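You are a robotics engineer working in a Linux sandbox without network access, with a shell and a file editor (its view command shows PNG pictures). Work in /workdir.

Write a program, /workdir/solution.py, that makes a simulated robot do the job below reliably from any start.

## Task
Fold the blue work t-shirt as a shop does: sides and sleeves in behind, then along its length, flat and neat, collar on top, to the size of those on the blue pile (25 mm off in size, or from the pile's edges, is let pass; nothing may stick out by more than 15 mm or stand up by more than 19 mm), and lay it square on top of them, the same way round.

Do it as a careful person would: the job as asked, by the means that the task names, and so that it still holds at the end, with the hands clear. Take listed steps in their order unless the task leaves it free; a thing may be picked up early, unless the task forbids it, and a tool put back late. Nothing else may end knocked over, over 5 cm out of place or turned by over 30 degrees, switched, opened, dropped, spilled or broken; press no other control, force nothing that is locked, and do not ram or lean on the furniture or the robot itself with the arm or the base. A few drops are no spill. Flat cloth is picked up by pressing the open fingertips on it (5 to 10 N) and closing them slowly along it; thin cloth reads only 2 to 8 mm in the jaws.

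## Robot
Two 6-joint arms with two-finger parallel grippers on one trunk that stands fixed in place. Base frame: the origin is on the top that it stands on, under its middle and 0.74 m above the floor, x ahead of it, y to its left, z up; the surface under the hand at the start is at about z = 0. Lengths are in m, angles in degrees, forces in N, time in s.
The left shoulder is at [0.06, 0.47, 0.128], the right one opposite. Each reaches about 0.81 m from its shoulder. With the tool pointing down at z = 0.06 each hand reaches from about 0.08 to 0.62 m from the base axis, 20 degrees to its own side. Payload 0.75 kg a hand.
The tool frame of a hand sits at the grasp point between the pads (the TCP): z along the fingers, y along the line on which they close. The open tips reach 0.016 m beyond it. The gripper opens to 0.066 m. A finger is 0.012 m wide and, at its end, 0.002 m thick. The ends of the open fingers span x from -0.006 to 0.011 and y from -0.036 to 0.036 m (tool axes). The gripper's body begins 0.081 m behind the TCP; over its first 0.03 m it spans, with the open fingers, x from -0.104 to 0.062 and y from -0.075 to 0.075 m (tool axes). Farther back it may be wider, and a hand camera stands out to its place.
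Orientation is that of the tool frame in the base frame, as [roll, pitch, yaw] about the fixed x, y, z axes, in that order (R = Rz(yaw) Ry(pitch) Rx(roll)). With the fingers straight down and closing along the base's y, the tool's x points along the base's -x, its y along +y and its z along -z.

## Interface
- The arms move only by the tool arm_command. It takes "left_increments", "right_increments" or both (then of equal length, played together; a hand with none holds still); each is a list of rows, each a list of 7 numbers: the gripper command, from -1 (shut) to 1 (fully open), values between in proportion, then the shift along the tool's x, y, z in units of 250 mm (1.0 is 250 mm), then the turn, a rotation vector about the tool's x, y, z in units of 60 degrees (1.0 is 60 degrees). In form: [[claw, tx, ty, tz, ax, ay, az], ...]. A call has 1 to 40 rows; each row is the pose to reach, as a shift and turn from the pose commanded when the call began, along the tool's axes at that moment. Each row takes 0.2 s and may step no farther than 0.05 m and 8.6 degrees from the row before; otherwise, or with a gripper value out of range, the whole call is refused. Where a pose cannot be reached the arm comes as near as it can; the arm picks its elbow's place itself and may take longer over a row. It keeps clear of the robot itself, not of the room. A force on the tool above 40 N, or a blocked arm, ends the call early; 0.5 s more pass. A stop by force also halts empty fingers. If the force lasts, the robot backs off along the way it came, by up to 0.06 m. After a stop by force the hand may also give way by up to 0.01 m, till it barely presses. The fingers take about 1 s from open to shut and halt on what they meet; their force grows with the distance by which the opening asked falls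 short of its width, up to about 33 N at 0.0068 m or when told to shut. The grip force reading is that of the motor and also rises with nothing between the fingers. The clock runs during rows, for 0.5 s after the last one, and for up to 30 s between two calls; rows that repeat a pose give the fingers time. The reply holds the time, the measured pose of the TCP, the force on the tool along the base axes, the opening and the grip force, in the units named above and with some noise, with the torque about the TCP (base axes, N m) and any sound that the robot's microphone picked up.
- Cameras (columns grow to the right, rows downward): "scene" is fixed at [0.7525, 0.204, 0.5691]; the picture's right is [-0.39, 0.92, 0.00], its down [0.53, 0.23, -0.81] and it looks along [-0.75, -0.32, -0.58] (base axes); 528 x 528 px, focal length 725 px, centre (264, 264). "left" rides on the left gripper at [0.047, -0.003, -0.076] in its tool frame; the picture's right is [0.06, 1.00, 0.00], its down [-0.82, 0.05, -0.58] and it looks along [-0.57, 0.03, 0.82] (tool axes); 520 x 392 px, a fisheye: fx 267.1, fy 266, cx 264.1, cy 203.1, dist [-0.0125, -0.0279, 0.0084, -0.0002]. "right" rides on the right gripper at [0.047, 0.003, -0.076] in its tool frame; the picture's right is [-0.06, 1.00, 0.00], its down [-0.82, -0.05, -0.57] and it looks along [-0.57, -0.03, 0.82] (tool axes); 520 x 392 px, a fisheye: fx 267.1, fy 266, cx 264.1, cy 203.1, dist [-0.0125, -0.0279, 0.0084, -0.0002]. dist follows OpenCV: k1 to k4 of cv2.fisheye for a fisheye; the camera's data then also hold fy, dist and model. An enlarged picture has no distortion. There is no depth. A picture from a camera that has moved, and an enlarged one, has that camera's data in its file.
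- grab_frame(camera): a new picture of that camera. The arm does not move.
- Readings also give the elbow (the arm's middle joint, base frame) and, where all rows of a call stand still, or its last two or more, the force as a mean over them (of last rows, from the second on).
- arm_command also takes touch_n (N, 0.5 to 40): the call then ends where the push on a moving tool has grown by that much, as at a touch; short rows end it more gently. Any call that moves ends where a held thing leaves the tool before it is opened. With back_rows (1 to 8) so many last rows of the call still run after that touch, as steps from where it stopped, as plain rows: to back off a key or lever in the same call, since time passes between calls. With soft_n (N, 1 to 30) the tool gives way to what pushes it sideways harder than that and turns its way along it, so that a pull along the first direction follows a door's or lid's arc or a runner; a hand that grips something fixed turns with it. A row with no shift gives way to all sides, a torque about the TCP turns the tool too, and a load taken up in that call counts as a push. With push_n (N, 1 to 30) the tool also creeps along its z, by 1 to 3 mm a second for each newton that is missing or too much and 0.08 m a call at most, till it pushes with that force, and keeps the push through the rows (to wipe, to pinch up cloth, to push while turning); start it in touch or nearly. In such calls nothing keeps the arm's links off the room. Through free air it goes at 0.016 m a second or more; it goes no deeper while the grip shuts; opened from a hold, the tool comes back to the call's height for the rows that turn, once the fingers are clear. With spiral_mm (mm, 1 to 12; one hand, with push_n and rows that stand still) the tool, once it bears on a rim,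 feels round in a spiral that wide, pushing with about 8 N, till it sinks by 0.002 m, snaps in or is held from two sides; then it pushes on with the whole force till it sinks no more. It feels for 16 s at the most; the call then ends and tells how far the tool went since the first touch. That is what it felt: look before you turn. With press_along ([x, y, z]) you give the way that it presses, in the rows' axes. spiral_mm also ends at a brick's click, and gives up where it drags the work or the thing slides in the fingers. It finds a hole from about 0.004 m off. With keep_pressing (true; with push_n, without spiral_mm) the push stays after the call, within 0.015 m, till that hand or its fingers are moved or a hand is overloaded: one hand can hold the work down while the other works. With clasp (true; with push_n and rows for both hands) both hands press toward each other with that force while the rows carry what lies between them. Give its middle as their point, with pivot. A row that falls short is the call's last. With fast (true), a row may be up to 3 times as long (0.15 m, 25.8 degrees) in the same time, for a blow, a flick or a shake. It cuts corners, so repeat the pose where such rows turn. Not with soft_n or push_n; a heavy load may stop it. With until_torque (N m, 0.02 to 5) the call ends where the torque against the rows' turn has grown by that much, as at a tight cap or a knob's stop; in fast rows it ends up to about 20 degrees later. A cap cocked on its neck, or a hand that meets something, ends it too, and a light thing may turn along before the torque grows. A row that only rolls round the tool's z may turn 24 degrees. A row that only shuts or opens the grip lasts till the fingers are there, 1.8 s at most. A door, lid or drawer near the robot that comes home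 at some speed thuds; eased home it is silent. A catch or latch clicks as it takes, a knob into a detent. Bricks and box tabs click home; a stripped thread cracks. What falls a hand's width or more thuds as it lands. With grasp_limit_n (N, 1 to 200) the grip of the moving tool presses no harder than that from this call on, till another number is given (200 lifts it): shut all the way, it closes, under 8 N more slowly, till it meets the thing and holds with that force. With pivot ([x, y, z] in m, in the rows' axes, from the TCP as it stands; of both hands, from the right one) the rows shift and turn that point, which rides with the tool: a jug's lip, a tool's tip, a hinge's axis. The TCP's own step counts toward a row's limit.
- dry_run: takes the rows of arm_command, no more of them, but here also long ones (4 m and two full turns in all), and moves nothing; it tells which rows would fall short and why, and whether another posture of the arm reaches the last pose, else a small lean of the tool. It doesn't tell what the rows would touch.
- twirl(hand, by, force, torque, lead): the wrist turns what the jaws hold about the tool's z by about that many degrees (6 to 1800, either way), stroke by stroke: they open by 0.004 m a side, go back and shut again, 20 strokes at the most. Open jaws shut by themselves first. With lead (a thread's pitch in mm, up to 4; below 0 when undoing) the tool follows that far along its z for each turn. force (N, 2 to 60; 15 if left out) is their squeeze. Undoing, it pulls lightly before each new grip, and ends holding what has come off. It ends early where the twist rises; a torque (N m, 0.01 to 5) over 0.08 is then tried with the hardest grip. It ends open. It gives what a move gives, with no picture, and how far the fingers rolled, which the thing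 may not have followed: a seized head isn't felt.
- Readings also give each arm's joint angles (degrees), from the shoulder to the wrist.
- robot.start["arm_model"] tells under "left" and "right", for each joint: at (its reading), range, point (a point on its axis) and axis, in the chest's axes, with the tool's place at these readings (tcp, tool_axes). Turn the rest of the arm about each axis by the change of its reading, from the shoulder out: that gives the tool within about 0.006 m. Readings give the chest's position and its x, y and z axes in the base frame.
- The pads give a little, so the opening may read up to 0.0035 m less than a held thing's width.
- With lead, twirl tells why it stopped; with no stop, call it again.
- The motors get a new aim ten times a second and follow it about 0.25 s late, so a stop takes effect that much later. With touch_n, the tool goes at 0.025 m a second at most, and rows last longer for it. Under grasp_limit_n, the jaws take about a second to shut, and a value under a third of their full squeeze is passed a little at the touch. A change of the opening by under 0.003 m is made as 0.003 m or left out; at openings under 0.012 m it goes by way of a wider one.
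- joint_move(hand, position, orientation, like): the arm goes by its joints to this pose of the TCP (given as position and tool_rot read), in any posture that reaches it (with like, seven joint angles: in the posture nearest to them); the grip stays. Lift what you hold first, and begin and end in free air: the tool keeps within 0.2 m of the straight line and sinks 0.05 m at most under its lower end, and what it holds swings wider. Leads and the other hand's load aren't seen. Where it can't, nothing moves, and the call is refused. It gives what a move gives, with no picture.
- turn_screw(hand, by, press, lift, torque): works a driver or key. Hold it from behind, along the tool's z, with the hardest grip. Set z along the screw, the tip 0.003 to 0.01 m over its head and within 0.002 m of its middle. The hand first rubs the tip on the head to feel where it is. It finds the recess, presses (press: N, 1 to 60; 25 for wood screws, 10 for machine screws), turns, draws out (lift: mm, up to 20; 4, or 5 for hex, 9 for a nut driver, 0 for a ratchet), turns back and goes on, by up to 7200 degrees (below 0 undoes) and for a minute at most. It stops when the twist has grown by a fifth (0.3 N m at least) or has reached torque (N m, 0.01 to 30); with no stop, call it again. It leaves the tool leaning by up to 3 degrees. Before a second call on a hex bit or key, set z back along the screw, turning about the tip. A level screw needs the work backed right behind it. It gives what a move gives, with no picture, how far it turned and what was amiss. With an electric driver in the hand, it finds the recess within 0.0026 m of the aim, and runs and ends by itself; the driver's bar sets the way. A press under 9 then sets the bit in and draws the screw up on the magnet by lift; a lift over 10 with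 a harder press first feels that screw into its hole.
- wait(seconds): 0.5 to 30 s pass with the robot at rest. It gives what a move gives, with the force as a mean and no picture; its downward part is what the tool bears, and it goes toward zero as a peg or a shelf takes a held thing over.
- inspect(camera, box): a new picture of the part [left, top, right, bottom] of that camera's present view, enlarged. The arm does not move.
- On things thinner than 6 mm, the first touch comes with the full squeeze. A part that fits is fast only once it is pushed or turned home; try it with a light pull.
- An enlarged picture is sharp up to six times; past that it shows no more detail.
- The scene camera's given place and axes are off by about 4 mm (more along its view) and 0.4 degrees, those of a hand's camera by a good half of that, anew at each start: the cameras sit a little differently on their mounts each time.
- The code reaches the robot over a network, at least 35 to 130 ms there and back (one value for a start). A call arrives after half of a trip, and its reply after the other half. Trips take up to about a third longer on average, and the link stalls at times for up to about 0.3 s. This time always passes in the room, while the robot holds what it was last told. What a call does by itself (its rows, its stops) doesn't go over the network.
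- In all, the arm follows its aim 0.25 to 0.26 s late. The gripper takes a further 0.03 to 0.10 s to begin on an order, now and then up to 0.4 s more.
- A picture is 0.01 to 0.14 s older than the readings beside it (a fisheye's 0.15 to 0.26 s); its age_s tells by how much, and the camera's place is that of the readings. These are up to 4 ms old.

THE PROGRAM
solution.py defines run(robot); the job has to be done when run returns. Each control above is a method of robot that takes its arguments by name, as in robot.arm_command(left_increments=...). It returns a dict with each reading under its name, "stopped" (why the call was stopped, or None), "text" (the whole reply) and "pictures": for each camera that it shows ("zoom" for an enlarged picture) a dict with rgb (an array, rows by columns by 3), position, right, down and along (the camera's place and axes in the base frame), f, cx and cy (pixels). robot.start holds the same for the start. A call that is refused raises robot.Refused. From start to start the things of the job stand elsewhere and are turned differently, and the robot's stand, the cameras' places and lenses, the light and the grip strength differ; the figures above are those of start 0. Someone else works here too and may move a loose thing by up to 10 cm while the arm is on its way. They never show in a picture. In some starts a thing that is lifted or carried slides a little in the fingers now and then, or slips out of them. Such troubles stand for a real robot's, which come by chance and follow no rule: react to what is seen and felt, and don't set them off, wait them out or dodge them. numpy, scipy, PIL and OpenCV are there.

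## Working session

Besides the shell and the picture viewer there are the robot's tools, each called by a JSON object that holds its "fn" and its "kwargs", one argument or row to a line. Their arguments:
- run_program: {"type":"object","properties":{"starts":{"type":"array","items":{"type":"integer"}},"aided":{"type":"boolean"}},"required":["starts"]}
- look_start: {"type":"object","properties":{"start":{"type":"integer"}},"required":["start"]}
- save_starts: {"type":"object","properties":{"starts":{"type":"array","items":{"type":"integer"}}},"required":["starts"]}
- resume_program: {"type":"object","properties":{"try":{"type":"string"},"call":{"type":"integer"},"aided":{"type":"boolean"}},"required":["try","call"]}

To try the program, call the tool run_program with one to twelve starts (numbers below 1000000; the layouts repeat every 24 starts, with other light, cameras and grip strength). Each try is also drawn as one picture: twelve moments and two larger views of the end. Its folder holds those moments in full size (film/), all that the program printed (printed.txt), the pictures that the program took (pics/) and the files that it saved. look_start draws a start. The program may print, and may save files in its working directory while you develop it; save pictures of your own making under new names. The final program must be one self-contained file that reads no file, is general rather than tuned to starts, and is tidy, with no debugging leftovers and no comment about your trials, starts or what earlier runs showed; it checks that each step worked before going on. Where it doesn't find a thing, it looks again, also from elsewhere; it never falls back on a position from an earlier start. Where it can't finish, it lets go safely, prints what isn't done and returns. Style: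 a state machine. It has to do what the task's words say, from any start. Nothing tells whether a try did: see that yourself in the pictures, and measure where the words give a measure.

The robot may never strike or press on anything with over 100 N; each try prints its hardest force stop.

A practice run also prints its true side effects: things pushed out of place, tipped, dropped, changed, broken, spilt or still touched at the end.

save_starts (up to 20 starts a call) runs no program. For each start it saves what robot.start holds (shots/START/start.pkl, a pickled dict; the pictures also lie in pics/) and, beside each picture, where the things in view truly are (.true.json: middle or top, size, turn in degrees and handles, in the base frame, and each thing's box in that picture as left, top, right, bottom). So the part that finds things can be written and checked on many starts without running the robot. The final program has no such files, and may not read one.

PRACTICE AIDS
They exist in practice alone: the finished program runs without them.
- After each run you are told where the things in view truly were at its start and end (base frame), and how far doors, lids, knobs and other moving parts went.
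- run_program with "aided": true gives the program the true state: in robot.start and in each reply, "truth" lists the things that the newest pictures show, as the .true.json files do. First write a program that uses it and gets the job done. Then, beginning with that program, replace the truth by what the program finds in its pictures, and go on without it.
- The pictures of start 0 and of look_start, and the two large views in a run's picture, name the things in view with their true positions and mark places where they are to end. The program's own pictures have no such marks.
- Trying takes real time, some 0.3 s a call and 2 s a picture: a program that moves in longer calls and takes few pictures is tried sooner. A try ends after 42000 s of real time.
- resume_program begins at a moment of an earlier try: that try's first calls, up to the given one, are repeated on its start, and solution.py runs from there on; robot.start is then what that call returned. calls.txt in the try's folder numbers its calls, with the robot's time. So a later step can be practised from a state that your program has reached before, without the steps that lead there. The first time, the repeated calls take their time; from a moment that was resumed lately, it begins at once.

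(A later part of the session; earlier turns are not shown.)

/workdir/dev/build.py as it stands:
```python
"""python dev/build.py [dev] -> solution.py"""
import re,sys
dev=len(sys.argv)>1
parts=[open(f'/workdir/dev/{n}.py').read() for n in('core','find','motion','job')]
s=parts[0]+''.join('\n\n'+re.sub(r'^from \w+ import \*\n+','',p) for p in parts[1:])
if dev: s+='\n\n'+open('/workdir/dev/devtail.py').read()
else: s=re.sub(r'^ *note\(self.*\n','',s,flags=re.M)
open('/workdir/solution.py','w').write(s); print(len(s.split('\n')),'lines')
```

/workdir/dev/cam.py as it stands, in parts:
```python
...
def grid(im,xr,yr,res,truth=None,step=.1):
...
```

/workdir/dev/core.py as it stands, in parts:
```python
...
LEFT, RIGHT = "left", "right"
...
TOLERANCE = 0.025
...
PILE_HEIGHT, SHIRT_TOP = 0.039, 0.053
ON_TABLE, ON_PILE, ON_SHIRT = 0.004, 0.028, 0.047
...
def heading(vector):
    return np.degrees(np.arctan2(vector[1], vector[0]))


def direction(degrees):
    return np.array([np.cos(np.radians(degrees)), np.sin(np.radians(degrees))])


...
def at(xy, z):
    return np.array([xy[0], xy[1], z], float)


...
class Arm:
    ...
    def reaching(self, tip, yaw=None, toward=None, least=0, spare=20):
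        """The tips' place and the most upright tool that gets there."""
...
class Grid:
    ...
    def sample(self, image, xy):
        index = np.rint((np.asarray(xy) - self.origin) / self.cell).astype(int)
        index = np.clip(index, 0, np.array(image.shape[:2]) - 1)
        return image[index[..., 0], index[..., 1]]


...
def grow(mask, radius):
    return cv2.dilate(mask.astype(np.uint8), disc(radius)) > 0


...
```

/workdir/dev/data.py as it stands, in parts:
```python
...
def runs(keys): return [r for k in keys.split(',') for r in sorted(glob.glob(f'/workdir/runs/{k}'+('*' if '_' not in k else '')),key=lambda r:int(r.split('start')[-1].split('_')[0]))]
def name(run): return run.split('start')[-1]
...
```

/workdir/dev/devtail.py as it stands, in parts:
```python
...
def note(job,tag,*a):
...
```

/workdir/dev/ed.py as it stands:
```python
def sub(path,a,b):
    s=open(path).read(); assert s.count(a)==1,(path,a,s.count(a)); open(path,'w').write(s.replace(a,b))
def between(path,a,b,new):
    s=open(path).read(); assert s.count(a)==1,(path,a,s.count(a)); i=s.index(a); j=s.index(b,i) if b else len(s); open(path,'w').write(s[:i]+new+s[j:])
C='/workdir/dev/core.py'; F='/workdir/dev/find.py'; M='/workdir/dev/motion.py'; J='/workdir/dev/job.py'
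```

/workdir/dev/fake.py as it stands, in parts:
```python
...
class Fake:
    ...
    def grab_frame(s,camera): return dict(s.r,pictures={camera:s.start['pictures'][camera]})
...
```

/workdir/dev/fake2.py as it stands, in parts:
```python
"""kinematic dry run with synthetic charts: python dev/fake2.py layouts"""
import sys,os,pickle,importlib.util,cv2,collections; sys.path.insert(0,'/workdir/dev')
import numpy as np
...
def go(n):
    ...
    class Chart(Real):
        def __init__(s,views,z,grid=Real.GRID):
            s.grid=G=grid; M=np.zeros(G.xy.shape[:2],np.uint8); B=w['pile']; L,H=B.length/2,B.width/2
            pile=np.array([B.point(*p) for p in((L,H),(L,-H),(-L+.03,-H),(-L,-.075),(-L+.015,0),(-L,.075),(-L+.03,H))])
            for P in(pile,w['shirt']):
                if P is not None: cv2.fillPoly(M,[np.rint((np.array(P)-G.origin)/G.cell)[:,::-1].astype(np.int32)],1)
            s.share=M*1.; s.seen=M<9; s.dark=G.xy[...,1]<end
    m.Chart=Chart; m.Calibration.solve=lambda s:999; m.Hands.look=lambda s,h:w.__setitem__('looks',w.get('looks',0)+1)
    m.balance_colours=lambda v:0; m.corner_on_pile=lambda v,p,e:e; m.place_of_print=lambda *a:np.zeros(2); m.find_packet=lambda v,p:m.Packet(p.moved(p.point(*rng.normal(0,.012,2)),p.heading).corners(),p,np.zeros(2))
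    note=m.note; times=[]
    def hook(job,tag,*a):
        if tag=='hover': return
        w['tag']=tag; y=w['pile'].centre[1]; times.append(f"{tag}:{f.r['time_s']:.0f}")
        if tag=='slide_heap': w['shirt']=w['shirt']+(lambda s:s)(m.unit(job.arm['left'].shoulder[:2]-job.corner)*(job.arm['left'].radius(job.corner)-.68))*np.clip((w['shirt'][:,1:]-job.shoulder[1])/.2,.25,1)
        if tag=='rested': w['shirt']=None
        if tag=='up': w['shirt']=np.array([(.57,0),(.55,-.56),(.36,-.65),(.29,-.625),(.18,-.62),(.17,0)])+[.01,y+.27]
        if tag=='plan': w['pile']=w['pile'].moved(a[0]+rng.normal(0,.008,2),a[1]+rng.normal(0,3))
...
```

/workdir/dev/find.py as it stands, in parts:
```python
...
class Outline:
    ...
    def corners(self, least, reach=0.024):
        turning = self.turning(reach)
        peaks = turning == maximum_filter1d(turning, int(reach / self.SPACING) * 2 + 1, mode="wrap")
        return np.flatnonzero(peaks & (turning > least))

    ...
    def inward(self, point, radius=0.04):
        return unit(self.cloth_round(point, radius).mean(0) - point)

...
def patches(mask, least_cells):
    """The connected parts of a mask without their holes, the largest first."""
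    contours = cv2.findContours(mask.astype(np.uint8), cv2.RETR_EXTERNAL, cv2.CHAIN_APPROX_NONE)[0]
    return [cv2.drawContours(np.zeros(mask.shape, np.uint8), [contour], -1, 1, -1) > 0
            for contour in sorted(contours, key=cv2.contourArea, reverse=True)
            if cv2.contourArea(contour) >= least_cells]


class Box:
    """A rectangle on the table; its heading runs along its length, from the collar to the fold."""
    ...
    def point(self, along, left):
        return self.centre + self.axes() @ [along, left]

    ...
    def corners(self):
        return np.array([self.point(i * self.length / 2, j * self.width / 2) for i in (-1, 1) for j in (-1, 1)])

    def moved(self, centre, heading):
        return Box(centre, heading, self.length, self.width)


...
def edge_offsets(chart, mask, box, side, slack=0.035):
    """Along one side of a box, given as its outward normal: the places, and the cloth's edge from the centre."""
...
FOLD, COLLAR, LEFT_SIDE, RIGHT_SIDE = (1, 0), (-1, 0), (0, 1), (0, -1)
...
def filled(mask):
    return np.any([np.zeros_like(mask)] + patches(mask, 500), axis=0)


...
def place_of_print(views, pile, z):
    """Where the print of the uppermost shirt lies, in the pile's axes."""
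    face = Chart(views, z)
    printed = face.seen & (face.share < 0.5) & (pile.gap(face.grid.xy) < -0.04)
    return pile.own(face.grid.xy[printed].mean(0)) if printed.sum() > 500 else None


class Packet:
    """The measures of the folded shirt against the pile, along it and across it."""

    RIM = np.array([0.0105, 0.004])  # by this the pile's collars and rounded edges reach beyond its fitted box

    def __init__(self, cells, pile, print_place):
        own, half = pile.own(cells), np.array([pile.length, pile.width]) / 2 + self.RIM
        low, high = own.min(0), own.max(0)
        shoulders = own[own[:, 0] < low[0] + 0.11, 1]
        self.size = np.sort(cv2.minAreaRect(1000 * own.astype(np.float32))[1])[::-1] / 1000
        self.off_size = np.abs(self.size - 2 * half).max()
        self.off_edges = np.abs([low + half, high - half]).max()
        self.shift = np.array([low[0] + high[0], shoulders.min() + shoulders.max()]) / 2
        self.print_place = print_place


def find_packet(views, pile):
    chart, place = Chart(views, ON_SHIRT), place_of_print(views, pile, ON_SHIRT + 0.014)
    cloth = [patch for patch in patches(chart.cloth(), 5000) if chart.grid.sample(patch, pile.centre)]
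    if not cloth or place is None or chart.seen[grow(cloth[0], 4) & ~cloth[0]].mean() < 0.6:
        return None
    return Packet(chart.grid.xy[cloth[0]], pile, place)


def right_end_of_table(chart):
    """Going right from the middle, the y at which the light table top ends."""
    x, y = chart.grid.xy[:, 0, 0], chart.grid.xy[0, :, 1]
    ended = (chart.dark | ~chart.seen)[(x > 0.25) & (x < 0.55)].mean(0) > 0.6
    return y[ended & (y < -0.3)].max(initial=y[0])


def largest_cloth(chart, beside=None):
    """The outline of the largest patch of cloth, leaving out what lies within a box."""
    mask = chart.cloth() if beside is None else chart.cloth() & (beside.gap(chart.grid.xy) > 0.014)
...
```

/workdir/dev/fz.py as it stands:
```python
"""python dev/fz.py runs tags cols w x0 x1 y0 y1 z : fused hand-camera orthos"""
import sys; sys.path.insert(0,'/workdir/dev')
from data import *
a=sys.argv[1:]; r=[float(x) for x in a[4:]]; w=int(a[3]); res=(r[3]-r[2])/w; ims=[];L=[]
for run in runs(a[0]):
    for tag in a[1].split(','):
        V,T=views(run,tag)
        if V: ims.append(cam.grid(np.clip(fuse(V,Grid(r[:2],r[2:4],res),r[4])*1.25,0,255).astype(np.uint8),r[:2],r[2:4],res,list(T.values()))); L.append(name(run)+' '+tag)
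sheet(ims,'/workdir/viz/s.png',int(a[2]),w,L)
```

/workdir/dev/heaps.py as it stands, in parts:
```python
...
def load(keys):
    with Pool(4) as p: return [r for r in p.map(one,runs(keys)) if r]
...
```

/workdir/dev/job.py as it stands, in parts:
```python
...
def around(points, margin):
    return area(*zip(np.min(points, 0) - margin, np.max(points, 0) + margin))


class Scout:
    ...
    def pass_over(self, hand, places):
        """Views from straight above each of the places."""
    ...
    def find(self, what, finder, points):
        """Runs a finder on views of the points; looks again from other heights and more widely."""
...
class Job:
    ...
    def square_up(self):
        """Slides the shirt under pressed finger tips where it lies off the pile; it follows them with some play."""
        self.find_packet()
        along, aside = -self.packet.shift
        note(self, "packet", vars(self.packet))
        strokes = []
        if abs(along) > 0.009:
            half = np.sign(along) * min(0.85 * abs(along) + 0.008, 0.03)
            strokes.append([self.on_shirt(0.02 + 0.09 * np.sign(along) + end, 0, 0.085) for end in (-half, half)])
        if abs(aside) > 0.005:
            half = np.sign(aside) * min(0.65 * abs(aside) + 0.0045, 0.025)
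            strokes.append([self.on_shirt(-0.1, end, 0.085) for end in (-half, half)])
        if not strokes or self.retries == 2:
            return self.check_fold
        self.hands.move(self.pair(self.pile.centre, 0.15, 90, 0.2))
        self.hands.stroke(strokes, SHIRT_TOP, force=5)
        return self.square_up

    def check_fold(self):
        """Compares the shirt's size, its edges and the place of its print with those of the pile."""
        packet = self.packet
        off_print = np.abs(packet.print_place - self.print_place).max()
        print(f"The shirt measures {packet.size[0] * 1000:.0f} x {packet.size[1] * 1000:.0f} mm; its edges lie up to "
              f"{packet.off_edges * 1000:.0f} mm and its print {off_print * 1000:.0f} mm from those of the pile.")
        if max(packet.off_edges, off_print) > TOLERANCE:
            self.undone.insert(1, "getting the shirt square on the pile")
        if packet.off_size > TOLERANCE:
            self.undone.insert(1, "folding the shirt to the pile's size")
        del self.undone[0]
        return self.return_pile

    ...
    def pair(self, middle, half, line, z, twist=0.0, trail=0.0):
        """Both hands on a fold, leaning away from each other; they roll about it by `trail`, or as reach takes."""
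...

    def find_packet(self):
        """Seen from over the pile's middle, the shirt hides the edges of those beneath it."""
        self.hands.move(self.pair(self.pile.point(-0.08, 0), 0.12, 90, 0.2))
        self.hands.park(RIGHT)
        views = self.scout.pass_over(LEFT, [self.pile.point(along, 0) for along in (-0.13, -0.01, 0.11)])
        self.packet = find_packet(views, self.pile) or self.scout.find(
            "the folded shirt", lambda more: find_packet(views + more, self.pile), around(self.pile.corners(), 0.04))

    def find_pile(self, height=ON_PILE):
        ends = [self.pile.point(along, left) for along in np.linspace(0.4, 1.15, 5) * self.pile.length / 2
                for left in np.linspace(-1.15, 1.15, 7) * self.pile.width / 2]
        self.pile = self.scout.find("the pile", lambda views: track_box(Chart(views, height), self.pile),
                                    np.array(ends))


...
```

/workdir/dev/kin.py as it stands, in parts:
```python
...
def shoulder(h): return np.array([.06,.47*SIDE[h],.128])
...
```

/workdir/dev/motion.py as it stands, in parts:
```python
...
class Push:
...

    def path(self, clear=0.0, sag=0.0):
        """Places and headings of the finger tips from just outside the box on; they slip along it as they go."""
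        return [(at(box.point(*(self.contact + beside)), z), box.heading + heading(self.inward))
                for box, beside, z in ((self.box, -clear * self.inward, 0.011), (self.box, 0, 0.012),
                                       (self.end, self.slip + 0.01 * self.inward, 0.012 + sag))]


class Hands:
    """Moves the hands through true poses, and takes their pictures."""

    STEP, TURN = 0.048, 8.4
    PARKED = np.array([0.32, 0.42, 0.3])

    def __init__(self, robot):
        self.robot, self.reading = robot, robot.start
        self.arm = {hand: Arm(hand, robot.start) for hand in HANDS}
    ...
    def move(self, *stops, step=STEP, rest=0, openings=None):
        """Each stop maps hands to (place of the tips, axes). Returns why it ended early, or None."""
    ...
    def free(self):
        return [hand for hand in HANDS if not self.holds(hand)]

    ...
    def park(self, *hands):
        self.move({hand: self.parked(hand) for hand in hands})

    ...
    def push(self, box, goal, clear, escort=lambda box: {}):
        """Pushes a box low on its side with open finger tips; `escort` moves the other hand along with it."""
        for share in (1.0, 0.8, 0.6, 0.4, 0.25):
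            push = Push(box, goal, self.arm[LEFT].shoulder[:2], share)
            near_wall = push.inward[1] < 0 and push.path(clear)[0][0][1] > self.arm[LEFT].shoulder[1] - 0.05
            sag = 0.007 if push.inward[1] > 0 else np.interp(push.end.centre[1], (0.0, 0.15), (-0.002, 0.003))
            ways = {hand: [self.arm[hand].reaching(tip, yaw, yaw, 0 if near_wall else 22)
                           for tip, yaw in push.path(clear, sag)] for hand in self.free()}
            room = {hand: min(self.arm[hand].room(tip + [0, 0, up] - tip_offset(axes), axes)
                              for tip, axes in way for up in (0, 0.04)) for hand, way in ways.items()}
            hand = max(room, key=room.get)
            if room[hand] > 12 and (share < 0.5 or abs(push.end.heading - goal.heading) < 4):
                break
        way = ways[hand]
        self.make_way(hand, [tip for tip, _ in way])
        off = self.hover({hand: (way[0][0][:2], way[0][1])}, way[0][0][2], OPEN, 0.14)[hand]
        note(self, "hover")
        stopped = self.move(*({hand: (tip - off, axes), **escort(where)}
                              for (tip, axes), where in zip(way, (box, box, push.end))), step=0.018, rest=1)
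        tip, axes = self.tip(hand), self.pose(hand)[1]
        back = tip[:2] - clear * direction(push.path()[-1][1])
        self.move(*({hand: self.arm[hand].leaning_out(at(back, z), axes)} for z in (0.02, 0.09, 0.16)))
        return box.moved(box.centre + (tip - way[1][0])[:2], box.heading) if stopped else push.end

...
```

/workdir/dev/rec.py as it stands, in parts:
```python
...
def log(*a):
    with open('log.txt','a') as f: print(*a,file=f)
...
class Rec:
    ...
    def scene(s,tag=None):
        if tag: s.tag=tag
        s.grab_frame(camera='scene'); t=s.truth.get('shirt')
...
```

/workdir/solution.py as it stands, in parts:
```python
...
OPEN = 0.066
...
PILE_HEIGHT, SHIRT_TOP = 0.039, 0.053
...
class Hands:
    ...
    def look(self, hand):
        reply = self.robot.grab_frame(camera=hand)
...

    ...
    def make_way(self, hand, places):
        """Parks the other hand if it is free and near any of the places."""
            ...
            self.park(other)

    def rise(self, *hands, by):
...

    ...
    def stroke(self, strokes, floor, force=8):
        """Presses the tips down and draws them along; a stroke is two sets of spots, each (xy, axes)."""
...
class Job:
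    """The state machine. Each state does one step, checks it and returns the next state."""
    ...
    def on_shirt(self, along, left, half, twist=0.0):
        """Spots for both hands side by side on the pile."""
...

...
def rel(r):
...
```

View /workdir/viz/s.png

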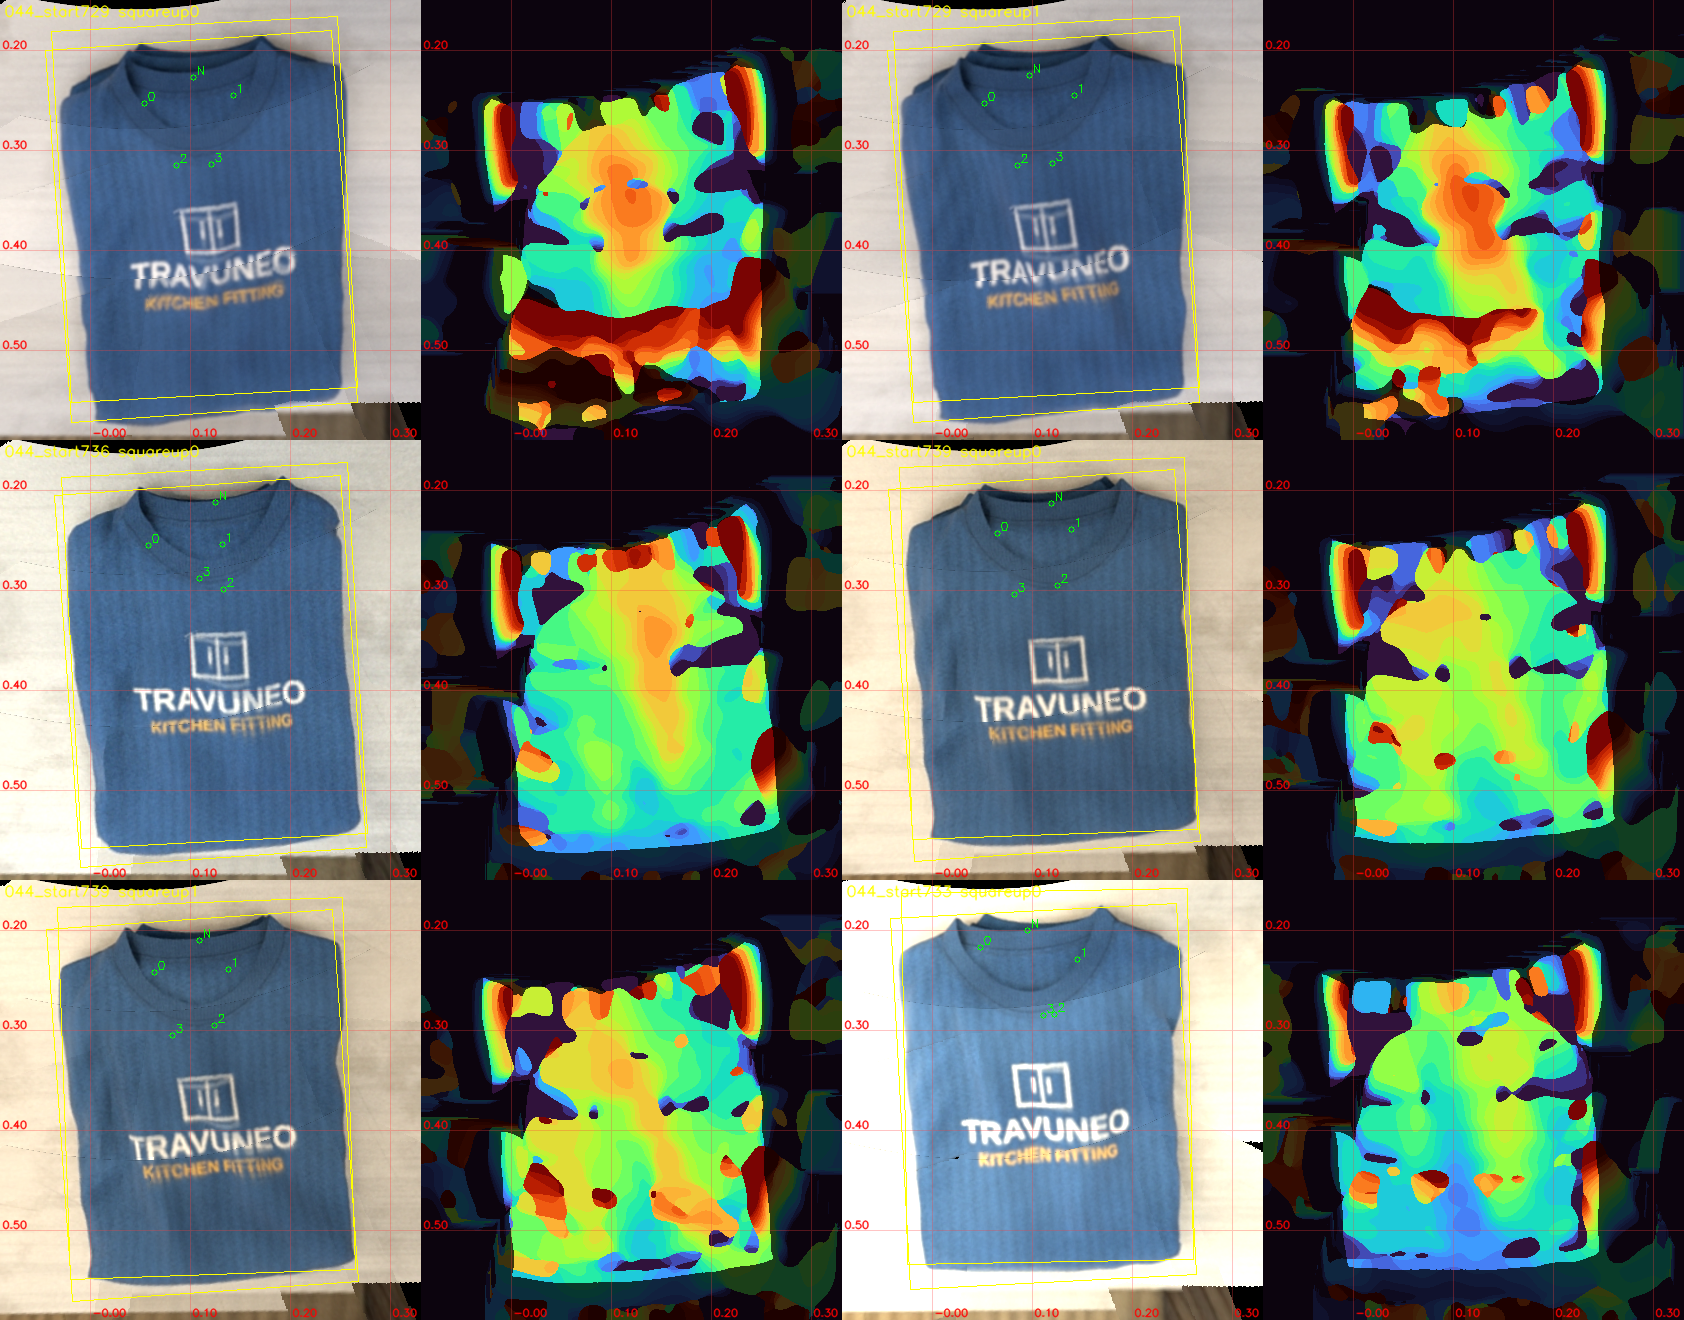

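```bash
cd /workdir; python - <<'E'
import sys; sys.path.insert(0,'/workdir/dev')
from ed import *
between(F,'class Packet:','def right_end_of_table','''class Packet:
    """The measures of the folded shirt against the pile, along it and across it."""

    RIM = np.array([0.0105, 0.004])  # by this the pile's collars and rounded edges reach beyond its fitted box

    def __init__(self, cells, pile, print_shift):
        own, half = pile.own(cells), np.array([pile.length, pile.width]) / 2 + self.RIM
        low, high = own.min(0), own.max(0)
        shoulders = own[own[:, 0] < low[0] + 0.11, 1]
        self.pile = pile
        self.size = np.sort(cv2.minAreaRect(1000 * own.astype(np.float32))[1])[::-1] / 1000
        self.off_size = np.abs(self.size - 2 * half).max()
        self.off_edges = np.abs([low + half, high - half]).max()
        self.off_print = np.abs(print_shift).max()
        self.shift = np.array([print_shift[0] + 0.004, (shoulders.min() + shoulders.max()) / 2])


def find_packet(views, pile, print_place):
    """The folded shirt on the pile; the first view is from over the fold.

    Cloth that lies farther beyond the print than the fold can belongs to the pile, which was then drawn along.
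    """
    chart, place = Chart(views, ON_SHIRT), place_of_print(views, pile, ON_SHIRT + 0.014)
    cloth = [patch for patch in patches(chart.cloth(), 5000) if chart.grid.sample(patch, pile.centre)]
    if not cloth or place is None or chart.seen[grow(cloth[0], 4) & ~cloth[0]].mean() < 0.6:
        return None
    end, shift = Chart(views[:1], ON_SHIRT), place - print_place
    beyond = edge_offsets(end, filled(end.cloth()), pile, FOLD, 0.07)[1] - pile.length / 2
    drawn = np.median(beyond) if len(beyond) >= 14 and np.median(beyond) - shift[0] > 0.024 else 0.0
    return Packet(chart.grid.xy[cloth[0]], pile.moved(pile.point(drawn, 0), pile.heading), shift - [drawn, 0])


''')
between(J,'    def find_packet(self):','    def find_pile(self','''    def find_packet(self):
        """Seen from over the pile's middle, the shirt hides the edges of those beneath it."""
        def finder(more):
            return find_packet(views[::-1] + more, self.pile, self.print_place)

        self.hands.move(self.pair(self.pile.point(-0.08, 0), 0.12, 90, 0.2))
        self.hands.park(RIGHT)
        views = self.scout.pass_over(LEFT, [self.pile.point(along, 0) for along in (-0.13, -0.01, 0.12)])
        self.packet = finder([]) or self.scout.find("the folded shirt", finder, around(self.pile.corners(), 0.04))
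        self.pile = self.packet.pile

''')
sub(J,'''        off_print = np.abs(packet.print_place - self.print_place).max()
''','')
sub(J,'''              f"{packet.off_edges * 1000:.0f} mm and its print {off_print * 1000:.0f} mm from those of the pile.")
        if max(packet.off_edges, off_print) > TOLERANCE:''','''              f"{packet.off_edges * 1000:.0f} mm and its print {packet.off_print * 1000:.0f} mm from the pile's.")
        if max(packet.off_edges, packet.off_print) > TOLERANCE:''')
sub(J,'if abs(along) > 0.009:','if abs(along) > 0.013:')
between(M,'    def path(self, clear','class Hands','''    def passing(self, part):
        """Where the box is after a part of the push."""
        return self.box.moved(self.box.centre * (1 - part) + self.end.centre * part,
                              self.box.heading * (1 - part) + self.end.heading * part)

    def path(self, clear):
        """Places and headings of the finger tips from just outside the box on, and the box's places.

        The tips slip along the box as they go, and are aimed higher by as much as the arm sags there.
        """
        if self.inward[1] > 0:
            sags = 0.004, np.interp(self.end.centre[1], (0.38, 0.55), (0.007, 0.001))
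        else:
            sags = np.array([0.4, 1]) * np.interp(self.end.centre[1], (0.0, 0.15), (-0.002, 0.003))
        stops = [(self.box, -clear * self.inward, 0.011)]
        stops += [(self.passing(part), part * (self.slip + 0.01 * self.inward), 0.012 + sag)
                  for part, sag in zip((0, 0.4, 1), (0, *sags))]
        return [(at(box.point(*(self.contact + beside)), z), box.heading + heading(self.inward), box)
                for box, beside, z in stops]


''')
between(M,'            near_wall = push.inward','            room = {hand: min(','''            path = push.path(clear)
            near_wall = push.inward[1] < 0 and path[0][0][1] > self.arm[LEFT].shoulder[1] - 0.05
            ways = {hand: [self.arm[hand].reaching(tip, yaw, yaw, 0 if near_wall else 22) for tip, yaw, _ in path]
                    for hand in self.free()}
''')
sub(M,'''for (tip, axes), where in zip(way, (box, box, push.end))), step''','''for (tip, axes), (_, _, where) in zip(way, path)), step''')
sub(M,'direction(push.path()[-1][1])','direction(path[-1][1])')
s=open('dev/fake2.py').read()
s=s.replace("m.find_packet=lambda v,p:","m.find_packet=lambda v,p,_:")
open('dev/fake2.py','w').write(s)
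sub(J,'note(self, "packet", vars(self.packet))','note(self, "packet", dict(vars(self.packet), pile=self.pile.centre))')
E
python dev/build.py dev && python dev/fake2.py 9 12 14 7 5 16
cat > /tmp/fp.py <<'E'
import sys,re,ast; sys.path.insert(0,'/workdir/dev')
from data import *
for run in runs('044'):
    L=open(run+'/log.txt').read(); P0=Box(**ast.literal_eval(re.search(r'## pile (\{.*?\})',L)[1])); P=Box(**ast.literal_eval(re.search(r'## strip (\{.*?\}) (\{.*?\})',L)[2]))
    e0=place_of_print(views(run,'survey')[0][:20],P0,PILE_HEIGHT); V,T=views(run,'squareup0'); k=find_packet(V[::-1],P,e0)
    print(name(run),e0,k.size,k.shift,k.off_edges.round(3),k.pile.centre-P.centre)
E
python /tmp/fp.py; grep -n "" runs/044_start734/calls.txt | sed -n 160,170p | cut -c1-150; ls runs/044_start734/s*.pk | tail -12;  ls runs/044_start729/s*patted.pk
```

```text
1533 lines
The shirt measures 356 x 283 mm; its edges lie up to 16 mm and its print 0 mm from the pile's.
Done.
== 9 time 223.0 calls 96 looks 50 pushes 5
The shirt measures 356 x 282 mm; its edges lie up to 11 mm and its print 0 mm from the pile's.
Done.
== 12 time 238.6 calls 106 looks 54 pushes 4
The shirt measures 346 x 278 mm; its edges lie up to 42 mm and its print 0 mm from the pile's.
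Not done: getting the shirt square on the pile
== 14 time 230.0 calls 104 looks 53 pushes 3
The shirt measures 347 x 278 mm; its edges lie up to 16 mm and its print 0 mm from the pile's.
Done.
== 7 time 219.6 calls 97 looks 49 pushes 3
The shirt measures 359 x 291 mm; its edges lie up to 19 mm and its print 0 mm from the pile's.
Done.
== 5 time 244.4 calls 105 looks 53 pushes 4
728 [0.036 0.001] [0.368 0.288] [-0.005  0.006] 0.006 [0. 0.]
729 [ 0.041 -0.001] [0.382 0.296] [0.006 0.006] 0.012 [0. 0.]
730 [0.037 0.   ] [0.372 0.288] [ 0.007 -0.003] 0.004 [0. 0.]
731 [0.036 0.003] [0.369 0.3  ] [0.006 0.009] 0.018 [0. 0.]
732 [ 0.039 -0.001] [0.373 0.298] [-0.006 -0.004] 0.007 [0. 0.]
733 [0.035 0.004] [0.365 0.29 ] [-0.006 -0.001] 0.007 [0. 0.]
734 [0.035 0.002] [0.368 0.287] [-0.035 -0.   ] 0.022 [0.03  0.002]
735 [0.036 0.002] [0.366 0.298] [ 0.006 -0.   ] 0.006 [0. 0.]
736 [ 0.037 -0.001] [0.37  0.285] [-0.008 -0.   ] 0.004 [0. 0.]
737 [0.034 0.002] [0.367 0.282] [ 0.007 -0.003] 0.006 [0. 0.]
738 [0.036 0.   ] [0.366 0.297] [ 0.007 -0.005] 0.012 [0. 0.]
739 [0.035 0.001] [0.365 0.291] [0.004 0.006] 0.009 [0. 0.]
160:160 247.0 s arm_command
161:161 248.7 s arm_command
162:162 248.7 s grab_frame
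163:163 250.3 s arm_command
164:164 258.9 s arm_command
165:165 264.2 s arm_command
166:166 265.6 s arm_command
167:167 268.3 s arm_command
168:168 271.5 s arm_command
169:169 271.6 s grab_frame
170:170 273.0 s arm_command
runs/044_start734/s188_packet.pk
runs/044_start734/s191_square_up.pk
runs/044_start734/s201_check_fold.pk
runs/044_start734/s201_packet.pk
runs/044_start734/s201_push.pk
runs/044_start734/s201_return_pile.pk
runs/044_start734/s205_plan.pk
runs/044_start734/s209_push.pk
runs/044_start734/s212_plan.pk
runs/044_start734/s216_push.pk
runs/044_start734/s220_plan.pk
runs/044_start734/s223_end.pk
runs/044_start729/s127_patted.pkTraceback (most recent call last):
  File "/workdir/dev/fake2.py", line 47, in <module>
    for n in sys.argv[1:]: go(int(n))
                           ~~^^^^^^^^
  File "/workdir/dev/fake2.py", line 10, in go
    w={'pile':m.Box(**W[n][0]),'shirt':W[n][1],'tag':''}; end=W[n][2]; Real=m.Chart; rng=np.random.default_rng(n+int(os.environ.get('SEED',0)))
                      ~^^^
KeyError: 16
```

```bash
cd /workdir; cat > dev/xres2.py <<'E'
# resume harness for aided dev runs; appended to a dev build
import glob
def setup(robot,src,state):
    ST=pickle.load(open('/workdir/shots/218/start.pkl','rb')); r=Rec(robot); first=r.wait(seconds=.5); sc=r.grab_frame(camera='scene'); r.start={**ST,**first,'pictures':sc['pictures']}
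    job=Job(r); r.hands=job.hands; d=f'/workdir/runs/{src}'
    arrays,boxes,job.hands.aim,job.hands.claw,cal,job.scout.y_range=pickle.load(open(f'{d}/{state}.pk','rb'))
    vars(job).update(arrays,**{k:Box(**v) for k,v in boxes.items()})
    for h,(o,m) in cal.items(): job.arm[h].offsets,job.arm[h].mount=o,m
    cast=pickle.load(open(d+'/cast.pk','rb')); pickle.dump(cast,open('cast.pk','wb'))
    for h,c in cast.items(): job.arm[h].cast=c
    job.print_place=np.array([.036,.001]); job.undone.append('pile back'); log('variant resume')
    return job,r
E
python dev/build.py dev; cat dev/xres2.py >> solution.py; cat >> solution.py <<'E'
def run(robot):
    job,r=setup(robot,'044_start734','s165_patted'); job.survey=job.square_up; job.run()
E
```

```text
1533 lines
```

{"fn": "resume_program", "kwargs": {
  "try": "044_start734",
  "call": 165,
  "aided": true
}}

```text
start 734: the program ran to its end; ended at 361 s after 61 calls; force stops 0; side effects: none; picture: runs/045_start734/film.png
truly, at the start (base frame, m): blue work t-shirt middle [0.347, -0.236, 0.021], its own corners (two of the hem, then the upper outer ends) [[0.593, -0.089, 0.012], [0.504, -0.227, 0.002], [0.254, -0.4, 0.008], [0.376, -0.168, 0.035]], the middle of its top edge [0.282, -0.426, 0.002], 23% lying open; folded blue work t-shirt middle [0.319, 0.23, 0.029], turned 85.0 degrees; folded blue work t-shirt middle [0.302, 0.233, 0.009], turned 82.0 degrees
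truly, at the end (base frame, m): blue work t-shirt middle [0.34, 0.246, 0.051], its own corners (two of the hem, then the upper outer ends) [[0.208, 0.144, 0.047], [0.186, 0.261, 0.047], [0.254, 0.243, 0.046], [0.255, 0.253, 0.06]], the middle of its top edge [0.164, 0.232, 0.041], 27% lying open; folded blue work t-shirt middle [0.333, 0.236, 0.029], turned 96.0 degrees; folded blue work t-shirt middle [0.317, 0.23, 0.009], turned 95.0 degrees
The shirt measures 376 x 289 mm; its edges lie up to 7 mm and its print 12 mm from the pile's.
Done.
```

```bash
cd /workdir; grep -E "REL|## p" runs/045_start734/log.txt | sed -e 's/own (.*quad/quad/' | cut -c1-220; python dev/fz.py 045 squareup0,squareup1,squareup2 3 560 .14 .64 -.1 .34 .05
```

```text
## packet {'pile': [0.41, 0.119], 'size': [0.371, 0.287], 'off_size': 0.004, 'off_edges': 0.023, 'off_print': 0.04, 'shift': [-0.036, -0.001]}
   REL packet0 slab [0.408, 0.117, 0.029] 93.0 low [0.385, 0.121, 0.009] 91.0 N (-193,12) M (-26,4) quad (130,-121) (134,132) (-195,134) (-182,-133) top 0.077
## packet {'pile': [0.41, 0.119], 'size': [0.376, 0.289], 'off_size': 0.01, 'off_edges': 0.007, 'off_print': 0.012, 'shift': [0.008, -0.001]}
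   REL packet1 slab [0.408, 0.117, 0.029] 93.0 low [0.385, 0.121, 0.009] 91.0 N (-165,13) M (11,8) quad (169,-107) (174,132) (-152,139) (-133,-136) top 0.082
## push [0.41  0.119] 3.373 [0.327 0.229] 8.0
## plan [0.346 0.239] 8.032
## push [0.38  0.244] 6.296 [0.327 0.229] 8.0
## plan [0.37  0.214] 7.844
## push [0.374 0.202] 10.473 [0.327 0.229] 8.0
## plan [0.345 0.242] 8.018
## push [0.359 0.241] 6.753 [0.327 0.229] 8.0
## plan [0.351 0.217] 8.0
## push [0.358 0.209] 9.595 [0.327 0.229] 8.0
## plan [0.339 0.237] 7.915
   REL end slab [0.333, 0.236, 0.029] 96.0 low [0.317, 0.23, 0.009] 95.0 N (-168,13) M (8,9) quad (167,-106) (170,133) (-157,139) (-135,-135) top 0.082
```

View /workdir/viz/s.png

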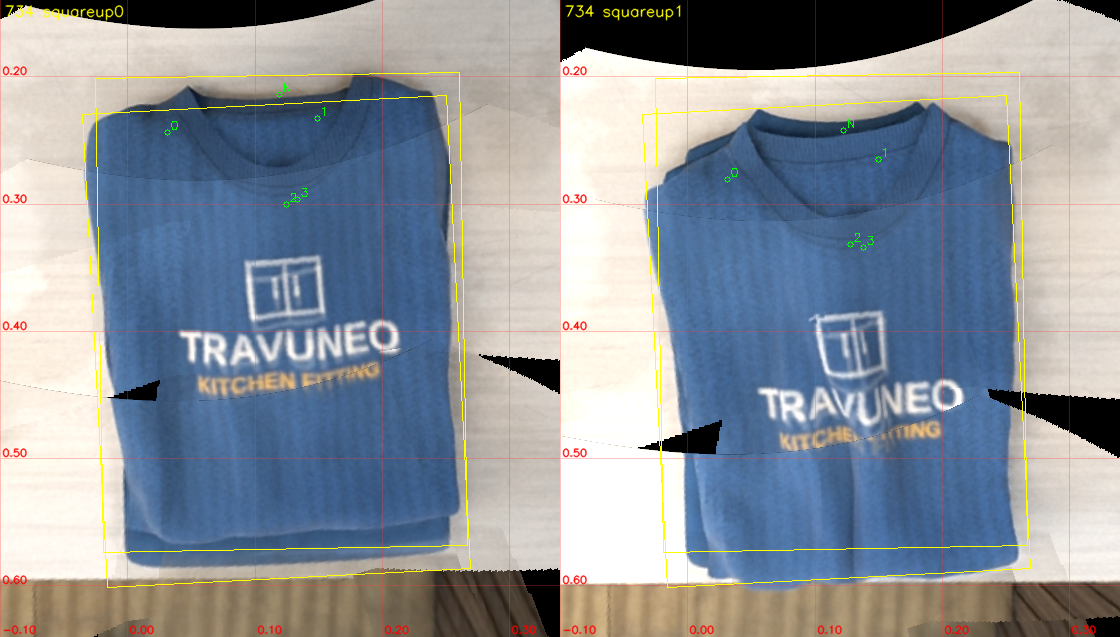

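```bash
cd /workdir; cat >> dev/xres2.py <<'E'
def rep(job,r,tag,sweep=False):
    r.scene(tag); 
    if sweep:
        c=job.pile.centre
        for h,spots in((RIGHT,((-.14,-.09),(-.02,-.1),(.1,-.09))),(LEFT,((-.14,.09),(-.02,.1),(.1,.09),(-.04,0)))):
            job.hands.make_way(h,[c])
            for d in spots:
                job.hands.move({h:job.arm[h].reaching(at(c+d,.23),0,spare=8)},rest=1,openings={h:OPEN}); job.hands.look(h)
        job.hands.move(job.pair(c,.18,90,.25))
    else: job.hands.look(LEFT)
    rel(r)
E
python dev/build.py dev; cat dev/xres2.py >> solution.py; cat >> solution.py <<'E'
def run(robot):
    job,r=setup(robot,'044_start734','s165_patted'); H=job.hands; P=job.pile
    H.move(job.pair(P.centre,.18,90,.25)); rep(job,r,'a',True)
    H.park(RIGHT)
    one=lambda a,l:{LEFT:(P.point(a,l),job.arm[LEFT].reaching(at(P.point(a,l),.05),-90,spare=26)[1])}
    H.stroke([(one(a,0),one(a,0)) for a in(-.09,-.03,.03)],SHIRT_TOP); rep(job,r,'b')
    H.stroke([(one(a,l),one(a,l)) for a in(-.07,0) for l in(-.03,.03)],SHIRT_TOP); H.rise(LEFT,by=.12); rep(job,r,'c',True)
    H.stroke([[job.on_shirt(a,0,half,8) for half in(.06,.085)] for a in(-.02,-.08)],SHIRT_TOP); H.move(job.pair(P.centre,.18,90,.25)); rep(job,r,'d',True)
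E
```

```text
1533 lines
```

{"fn": "resume_program", "kwargs": {
  "try": "044_start734",
  "call": 165,
  "aided": true
}}

```text
start 734: the program ran to its end; ended at 354 s after 68 calls; force stops 0; side effects: crew pile was pushed out of place; picture: runs/046_start734/film.png
truly, at the start (base frame, m): blue work t-shirt middle [0.347, -0.236, 0.021], its own corners (two of the hem, then the upper outer ends) [[0.593, -0.089, 0.012], [0.504, -0.227, 0.002], [0.254, -0.4, 0.008], [0.376, -0.168, 0.035]], the middle of its top edge [0.282, -0.426, 0.002], 23% lying open; folded blue work t-shirt middle [0.319, 0.23, 0.029], turned 85.0 degrees; folded blue work t-shirt middle [0.302, 0.233, 0.009], turned 82.0 degrees
truly, at the end (base frame, m): blue work t-shirt middle [0.381, 0.12, 0.05], its own corners (two of the hem, then the upper outer ends) [[0.244, 0.03, 0.047], [0.233, 0.149, 0.046], [0.299, 0.124, 0.045], [0.299, 0.131, 0.054]], the middle of its top edge [0.213, 0.117, 0.019], 27% lying open; folded blue work t-shirt middle [0.408, 0.117, 0.029], turned 93.0 degrees; folded blue work t-shirt middle [0.385, 0.121, 0.009], turned 91.0 degrees
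```

```bash
cd /workdir; grep -E "REL" runs/046_start734/log.txt | cut -c1-250; python dev/height.py 046 a,c,d 2
```

```text
   REL a slab [0.408, 0.117, 0.029] 93.0 low [0.385, 0.121, 0.009] 91.0 N (-193,12) M (-26,4) own (-168,-77) (-173,41) (-107,13) (-111,21) quad (130,-121) (134,132) (-195,134) (-182,-133) top 0.077
   REL b slab [0.408, 0.117, 0.029] 93.0 low [0.385, 0.121, 0.009] 91.0 N (-194,12) M (-26,4) own (-168,-77) (-173,41) (-108,13) (-110,20) quad (129,-121) (134,132) (-195,133) (-182,-133) top 0.073
   REL c slab [0.408, 0.117, 0.029] 93.0 low [0.385, 0.121, 0.009] 91.0 N (-194,12) M (-26,4) own (-168,-77) (-173,41) (-108,13) (-108,19) quad (129,-121) (134,132) (-195,133) (-182,-133) top 0.074
   REL d slab [0.408, 0.117, 0.029] 93.0 low [0.385, 0.121, 0.009] 91.0 N (-194,10) M (-26,4) own (-168,-78) (-173,41) (-108,12) (-108,19) quad (129,-121) (133,132) (-195,135) (-182,-137) top 0.074
height pct [0.006 0.016 0.02  0.024 0.034 0.038] conf 0.38339686
height pct [0.002 0.016 0.02  0.024 0.03  0.04 ] conf 0.36128408
height pct [0.006 0.016 0.02  0.022 0.03  0.038] conf 0.39559922
```

View /workdir/viz/s.png

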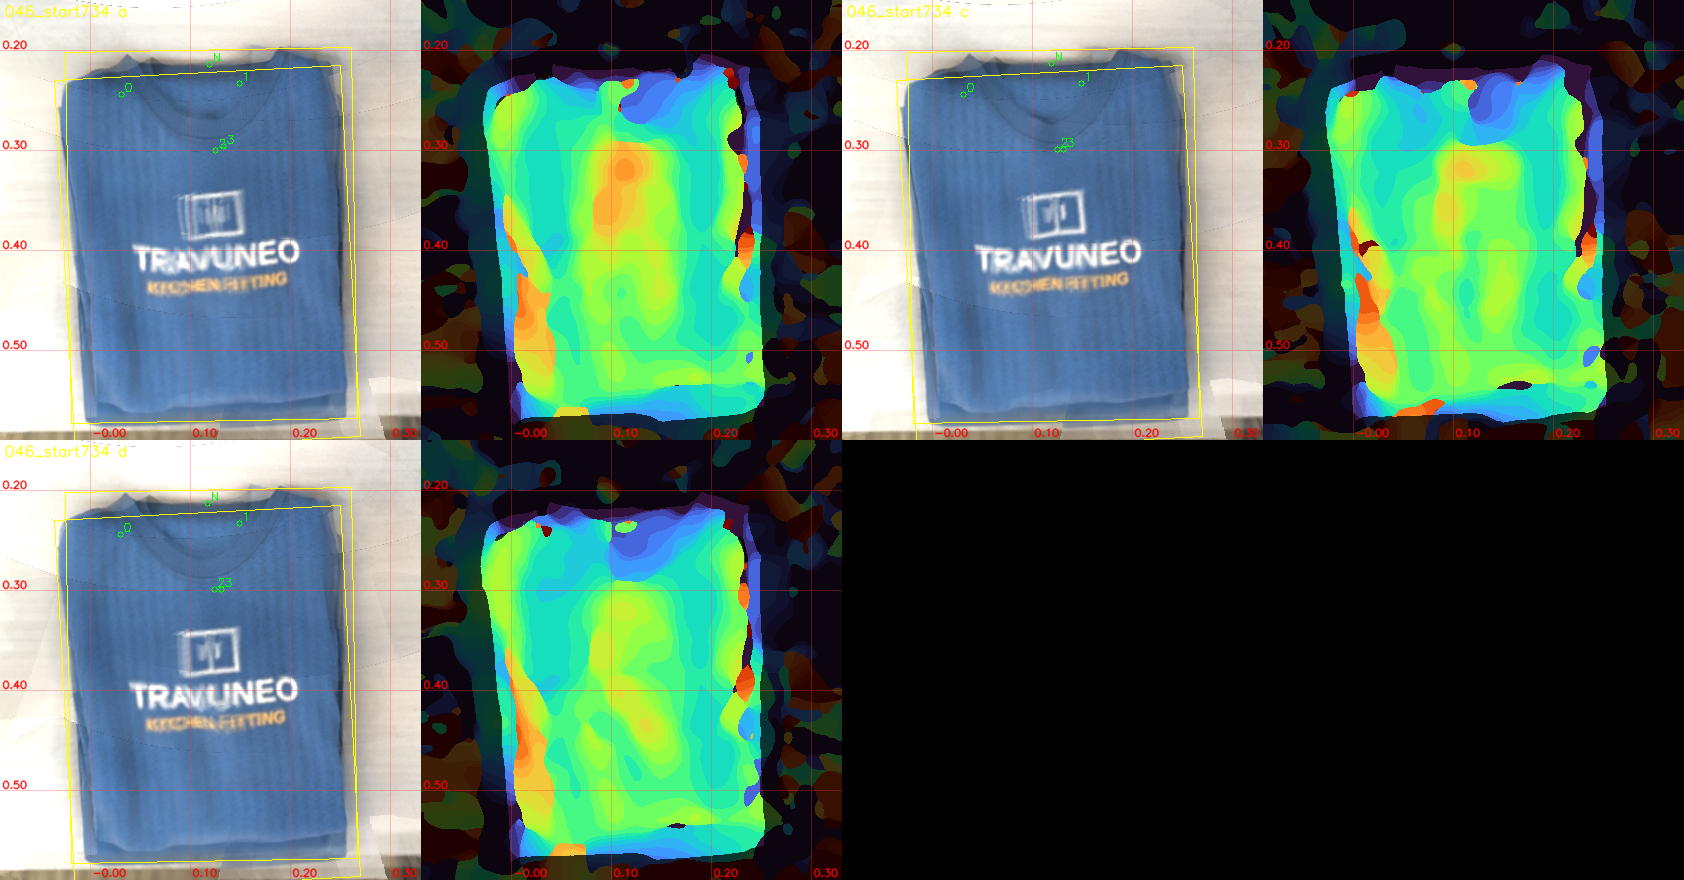

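```bash
cd /workdir; python dev/build.py dev; cat dev/xres2.py >> solution.py; cat >> solution.py <<'E'
def run(robot):
    job,r=setup(robot,'044_start729','s127_patted'); H=job.hands; P=job.pile
    H.move(job.pair(P.centre,.18,90,.25)); rep(job,r,'a',True)
    H.park(RIGHT)
    one=lambda a,l:{LEFT:(P.point(a,l),job.arm[LEFT].reaching(at(P.point(a,l),.05),-90,spare=26)[1])}
    H.stroke([(one(a,0),one(a,0)) for a in(-.09,-.03,.03)],SHIRT_TOP); rep(job,r,'b')
    H.stroke([(one(a,l),one(a,l)) for a in(-.07,0) for l in(-.03,.03)],SHIRT_TOP); H.rise(LEFT,by=.12); rep(job,r,'c',True)
    H.stroke([[job.on_shirt(a,0,half,8) for half in(.06,.085)] for a in(-.02,-.08)],SHIRT_TOP); H.move(job.pair(P.centre,.18,90,.25)); rep(job,r,'d',True)
    job.survey=job.return_pile; job.run()
E
```

```text
1533 lines
```

{"fn": "resume_program", "kwargs": {
  "try": "044_start729",
  "call": 127,
  "aided": true
}}

```text
start 729: the program ran to its end; ended at 330 s after 85 calls; force stops 0; side effects: none; picture: runs/047_start729/film.png
truly, at the start (base frame, m): blue work t-shirt middle [0.347, 0.067, 0.021], its own corners (two of the hem, then the upper outer ends) [[0.515, 0.299, 0.012], [0.488, 0.137, 0.002], [0.326, -0.121, 0.008], [0.347, 0.141, 0.035]], the middle of its top edge [0.361, -0.133, 0.002], 23% lying open; folded blue work t-shirt middle [0.376, 0.541, 0.029], turned 92.0 degrees; folded blue work t-shirt middle [0.36, 0.535, 0.009], turned 90.0 degrees
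truly, at the end (base frame, m): blue work t-shirt middle [0.379, 0.557, 0.051], its own corners (two of the hem, then the upper outer ends) [[0.234, 0.499, 0.045], [0.229, 0.589, 0.045], [0.298, 0.529, 0.055], [0.3, 0.566, 0.054]], the middle of its top edge [0.21, 0.546, 0.041], 28% lying open; folded blue work t-shirt middle [0.358, 0.553, 0.029], turned 92.0 degrees; folded blue work t-shirt middle [0.34, 0.543, 0.009], turned 92.0 degrees
Not done: folding the shirt and laying it on the pile
```

```bash
cd /workdir; grep -E "REL" runs/047_start729/log.txt | cut -c1-250; python dev/pz.py 047; python dev/height.py 047 a,c,d 2
```

```text
   REL a slab [0.376, 0.111, 0.029] 94.0 low [0.359, 0.114, 0.009] 93.0 N (-149,2) M (20,3) own (-126,-48) (-128,41) (-62,-20) (-61,14) quad (185,-121) (176,124) (-142,154) (-131,-138) top 0.08
   REL b slab [0.376, 0.111, 0.029] 94.0 low [0.359, 0.114, 0.009] 93.0 N (-147,2) M (21,3) own (-126,-48) (-127,40) (-62,-21) (-58,14) quad (185,-121) (176,124) (-142,153) (-131,-137) top 0.077
   REL c slab [0.376, 0.111, 0.029] 94.0 low [0.359, 0.114, 0.009] 93.0 N (-146,2) M (21,3) own (-126,-48) (-128,41) (-61,-21) (-58,15) quad (185,-121) (176,124) (-142,153) (-131,-138) top 0.074
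   REL d slab [0.376, 0.111, 0.029] 94.0 low [0.359, 0.114, 0.009] 93.0 N (-149,0) M (20,2) own (-126,-49) (-128,41) (-61,-22) (-58,15) quad (185,-121) (176,124) (-143,151) (-132,-141) top 0.073
   REL end slab [0.358, 0.553, 0.029] 92.0 low [0.34, 0.543, 0.009] 92.0 N (-148,-1) M (21,3) own (-125,-49) (-127,40) (-60,-21) (-57,15) quad (187,-120) (176,124) (-143,151) (-130,-142) top 0.073
729 R-0.08>0.15 z14 r0 F5 sh?>7 | L+0.11>0.40 z10 r1 F-1 sh7>10
height pct [-0.002  0.012  0.016  0.022  0.036  0.048] conf 0.32744136
height pct [0.    0.012 0.014 0.02  0.028 0.048] conf 0.33750406
height pct [-0.002  0.012  0.016  0.02   0.032  0.046] conf 0.33073473
```

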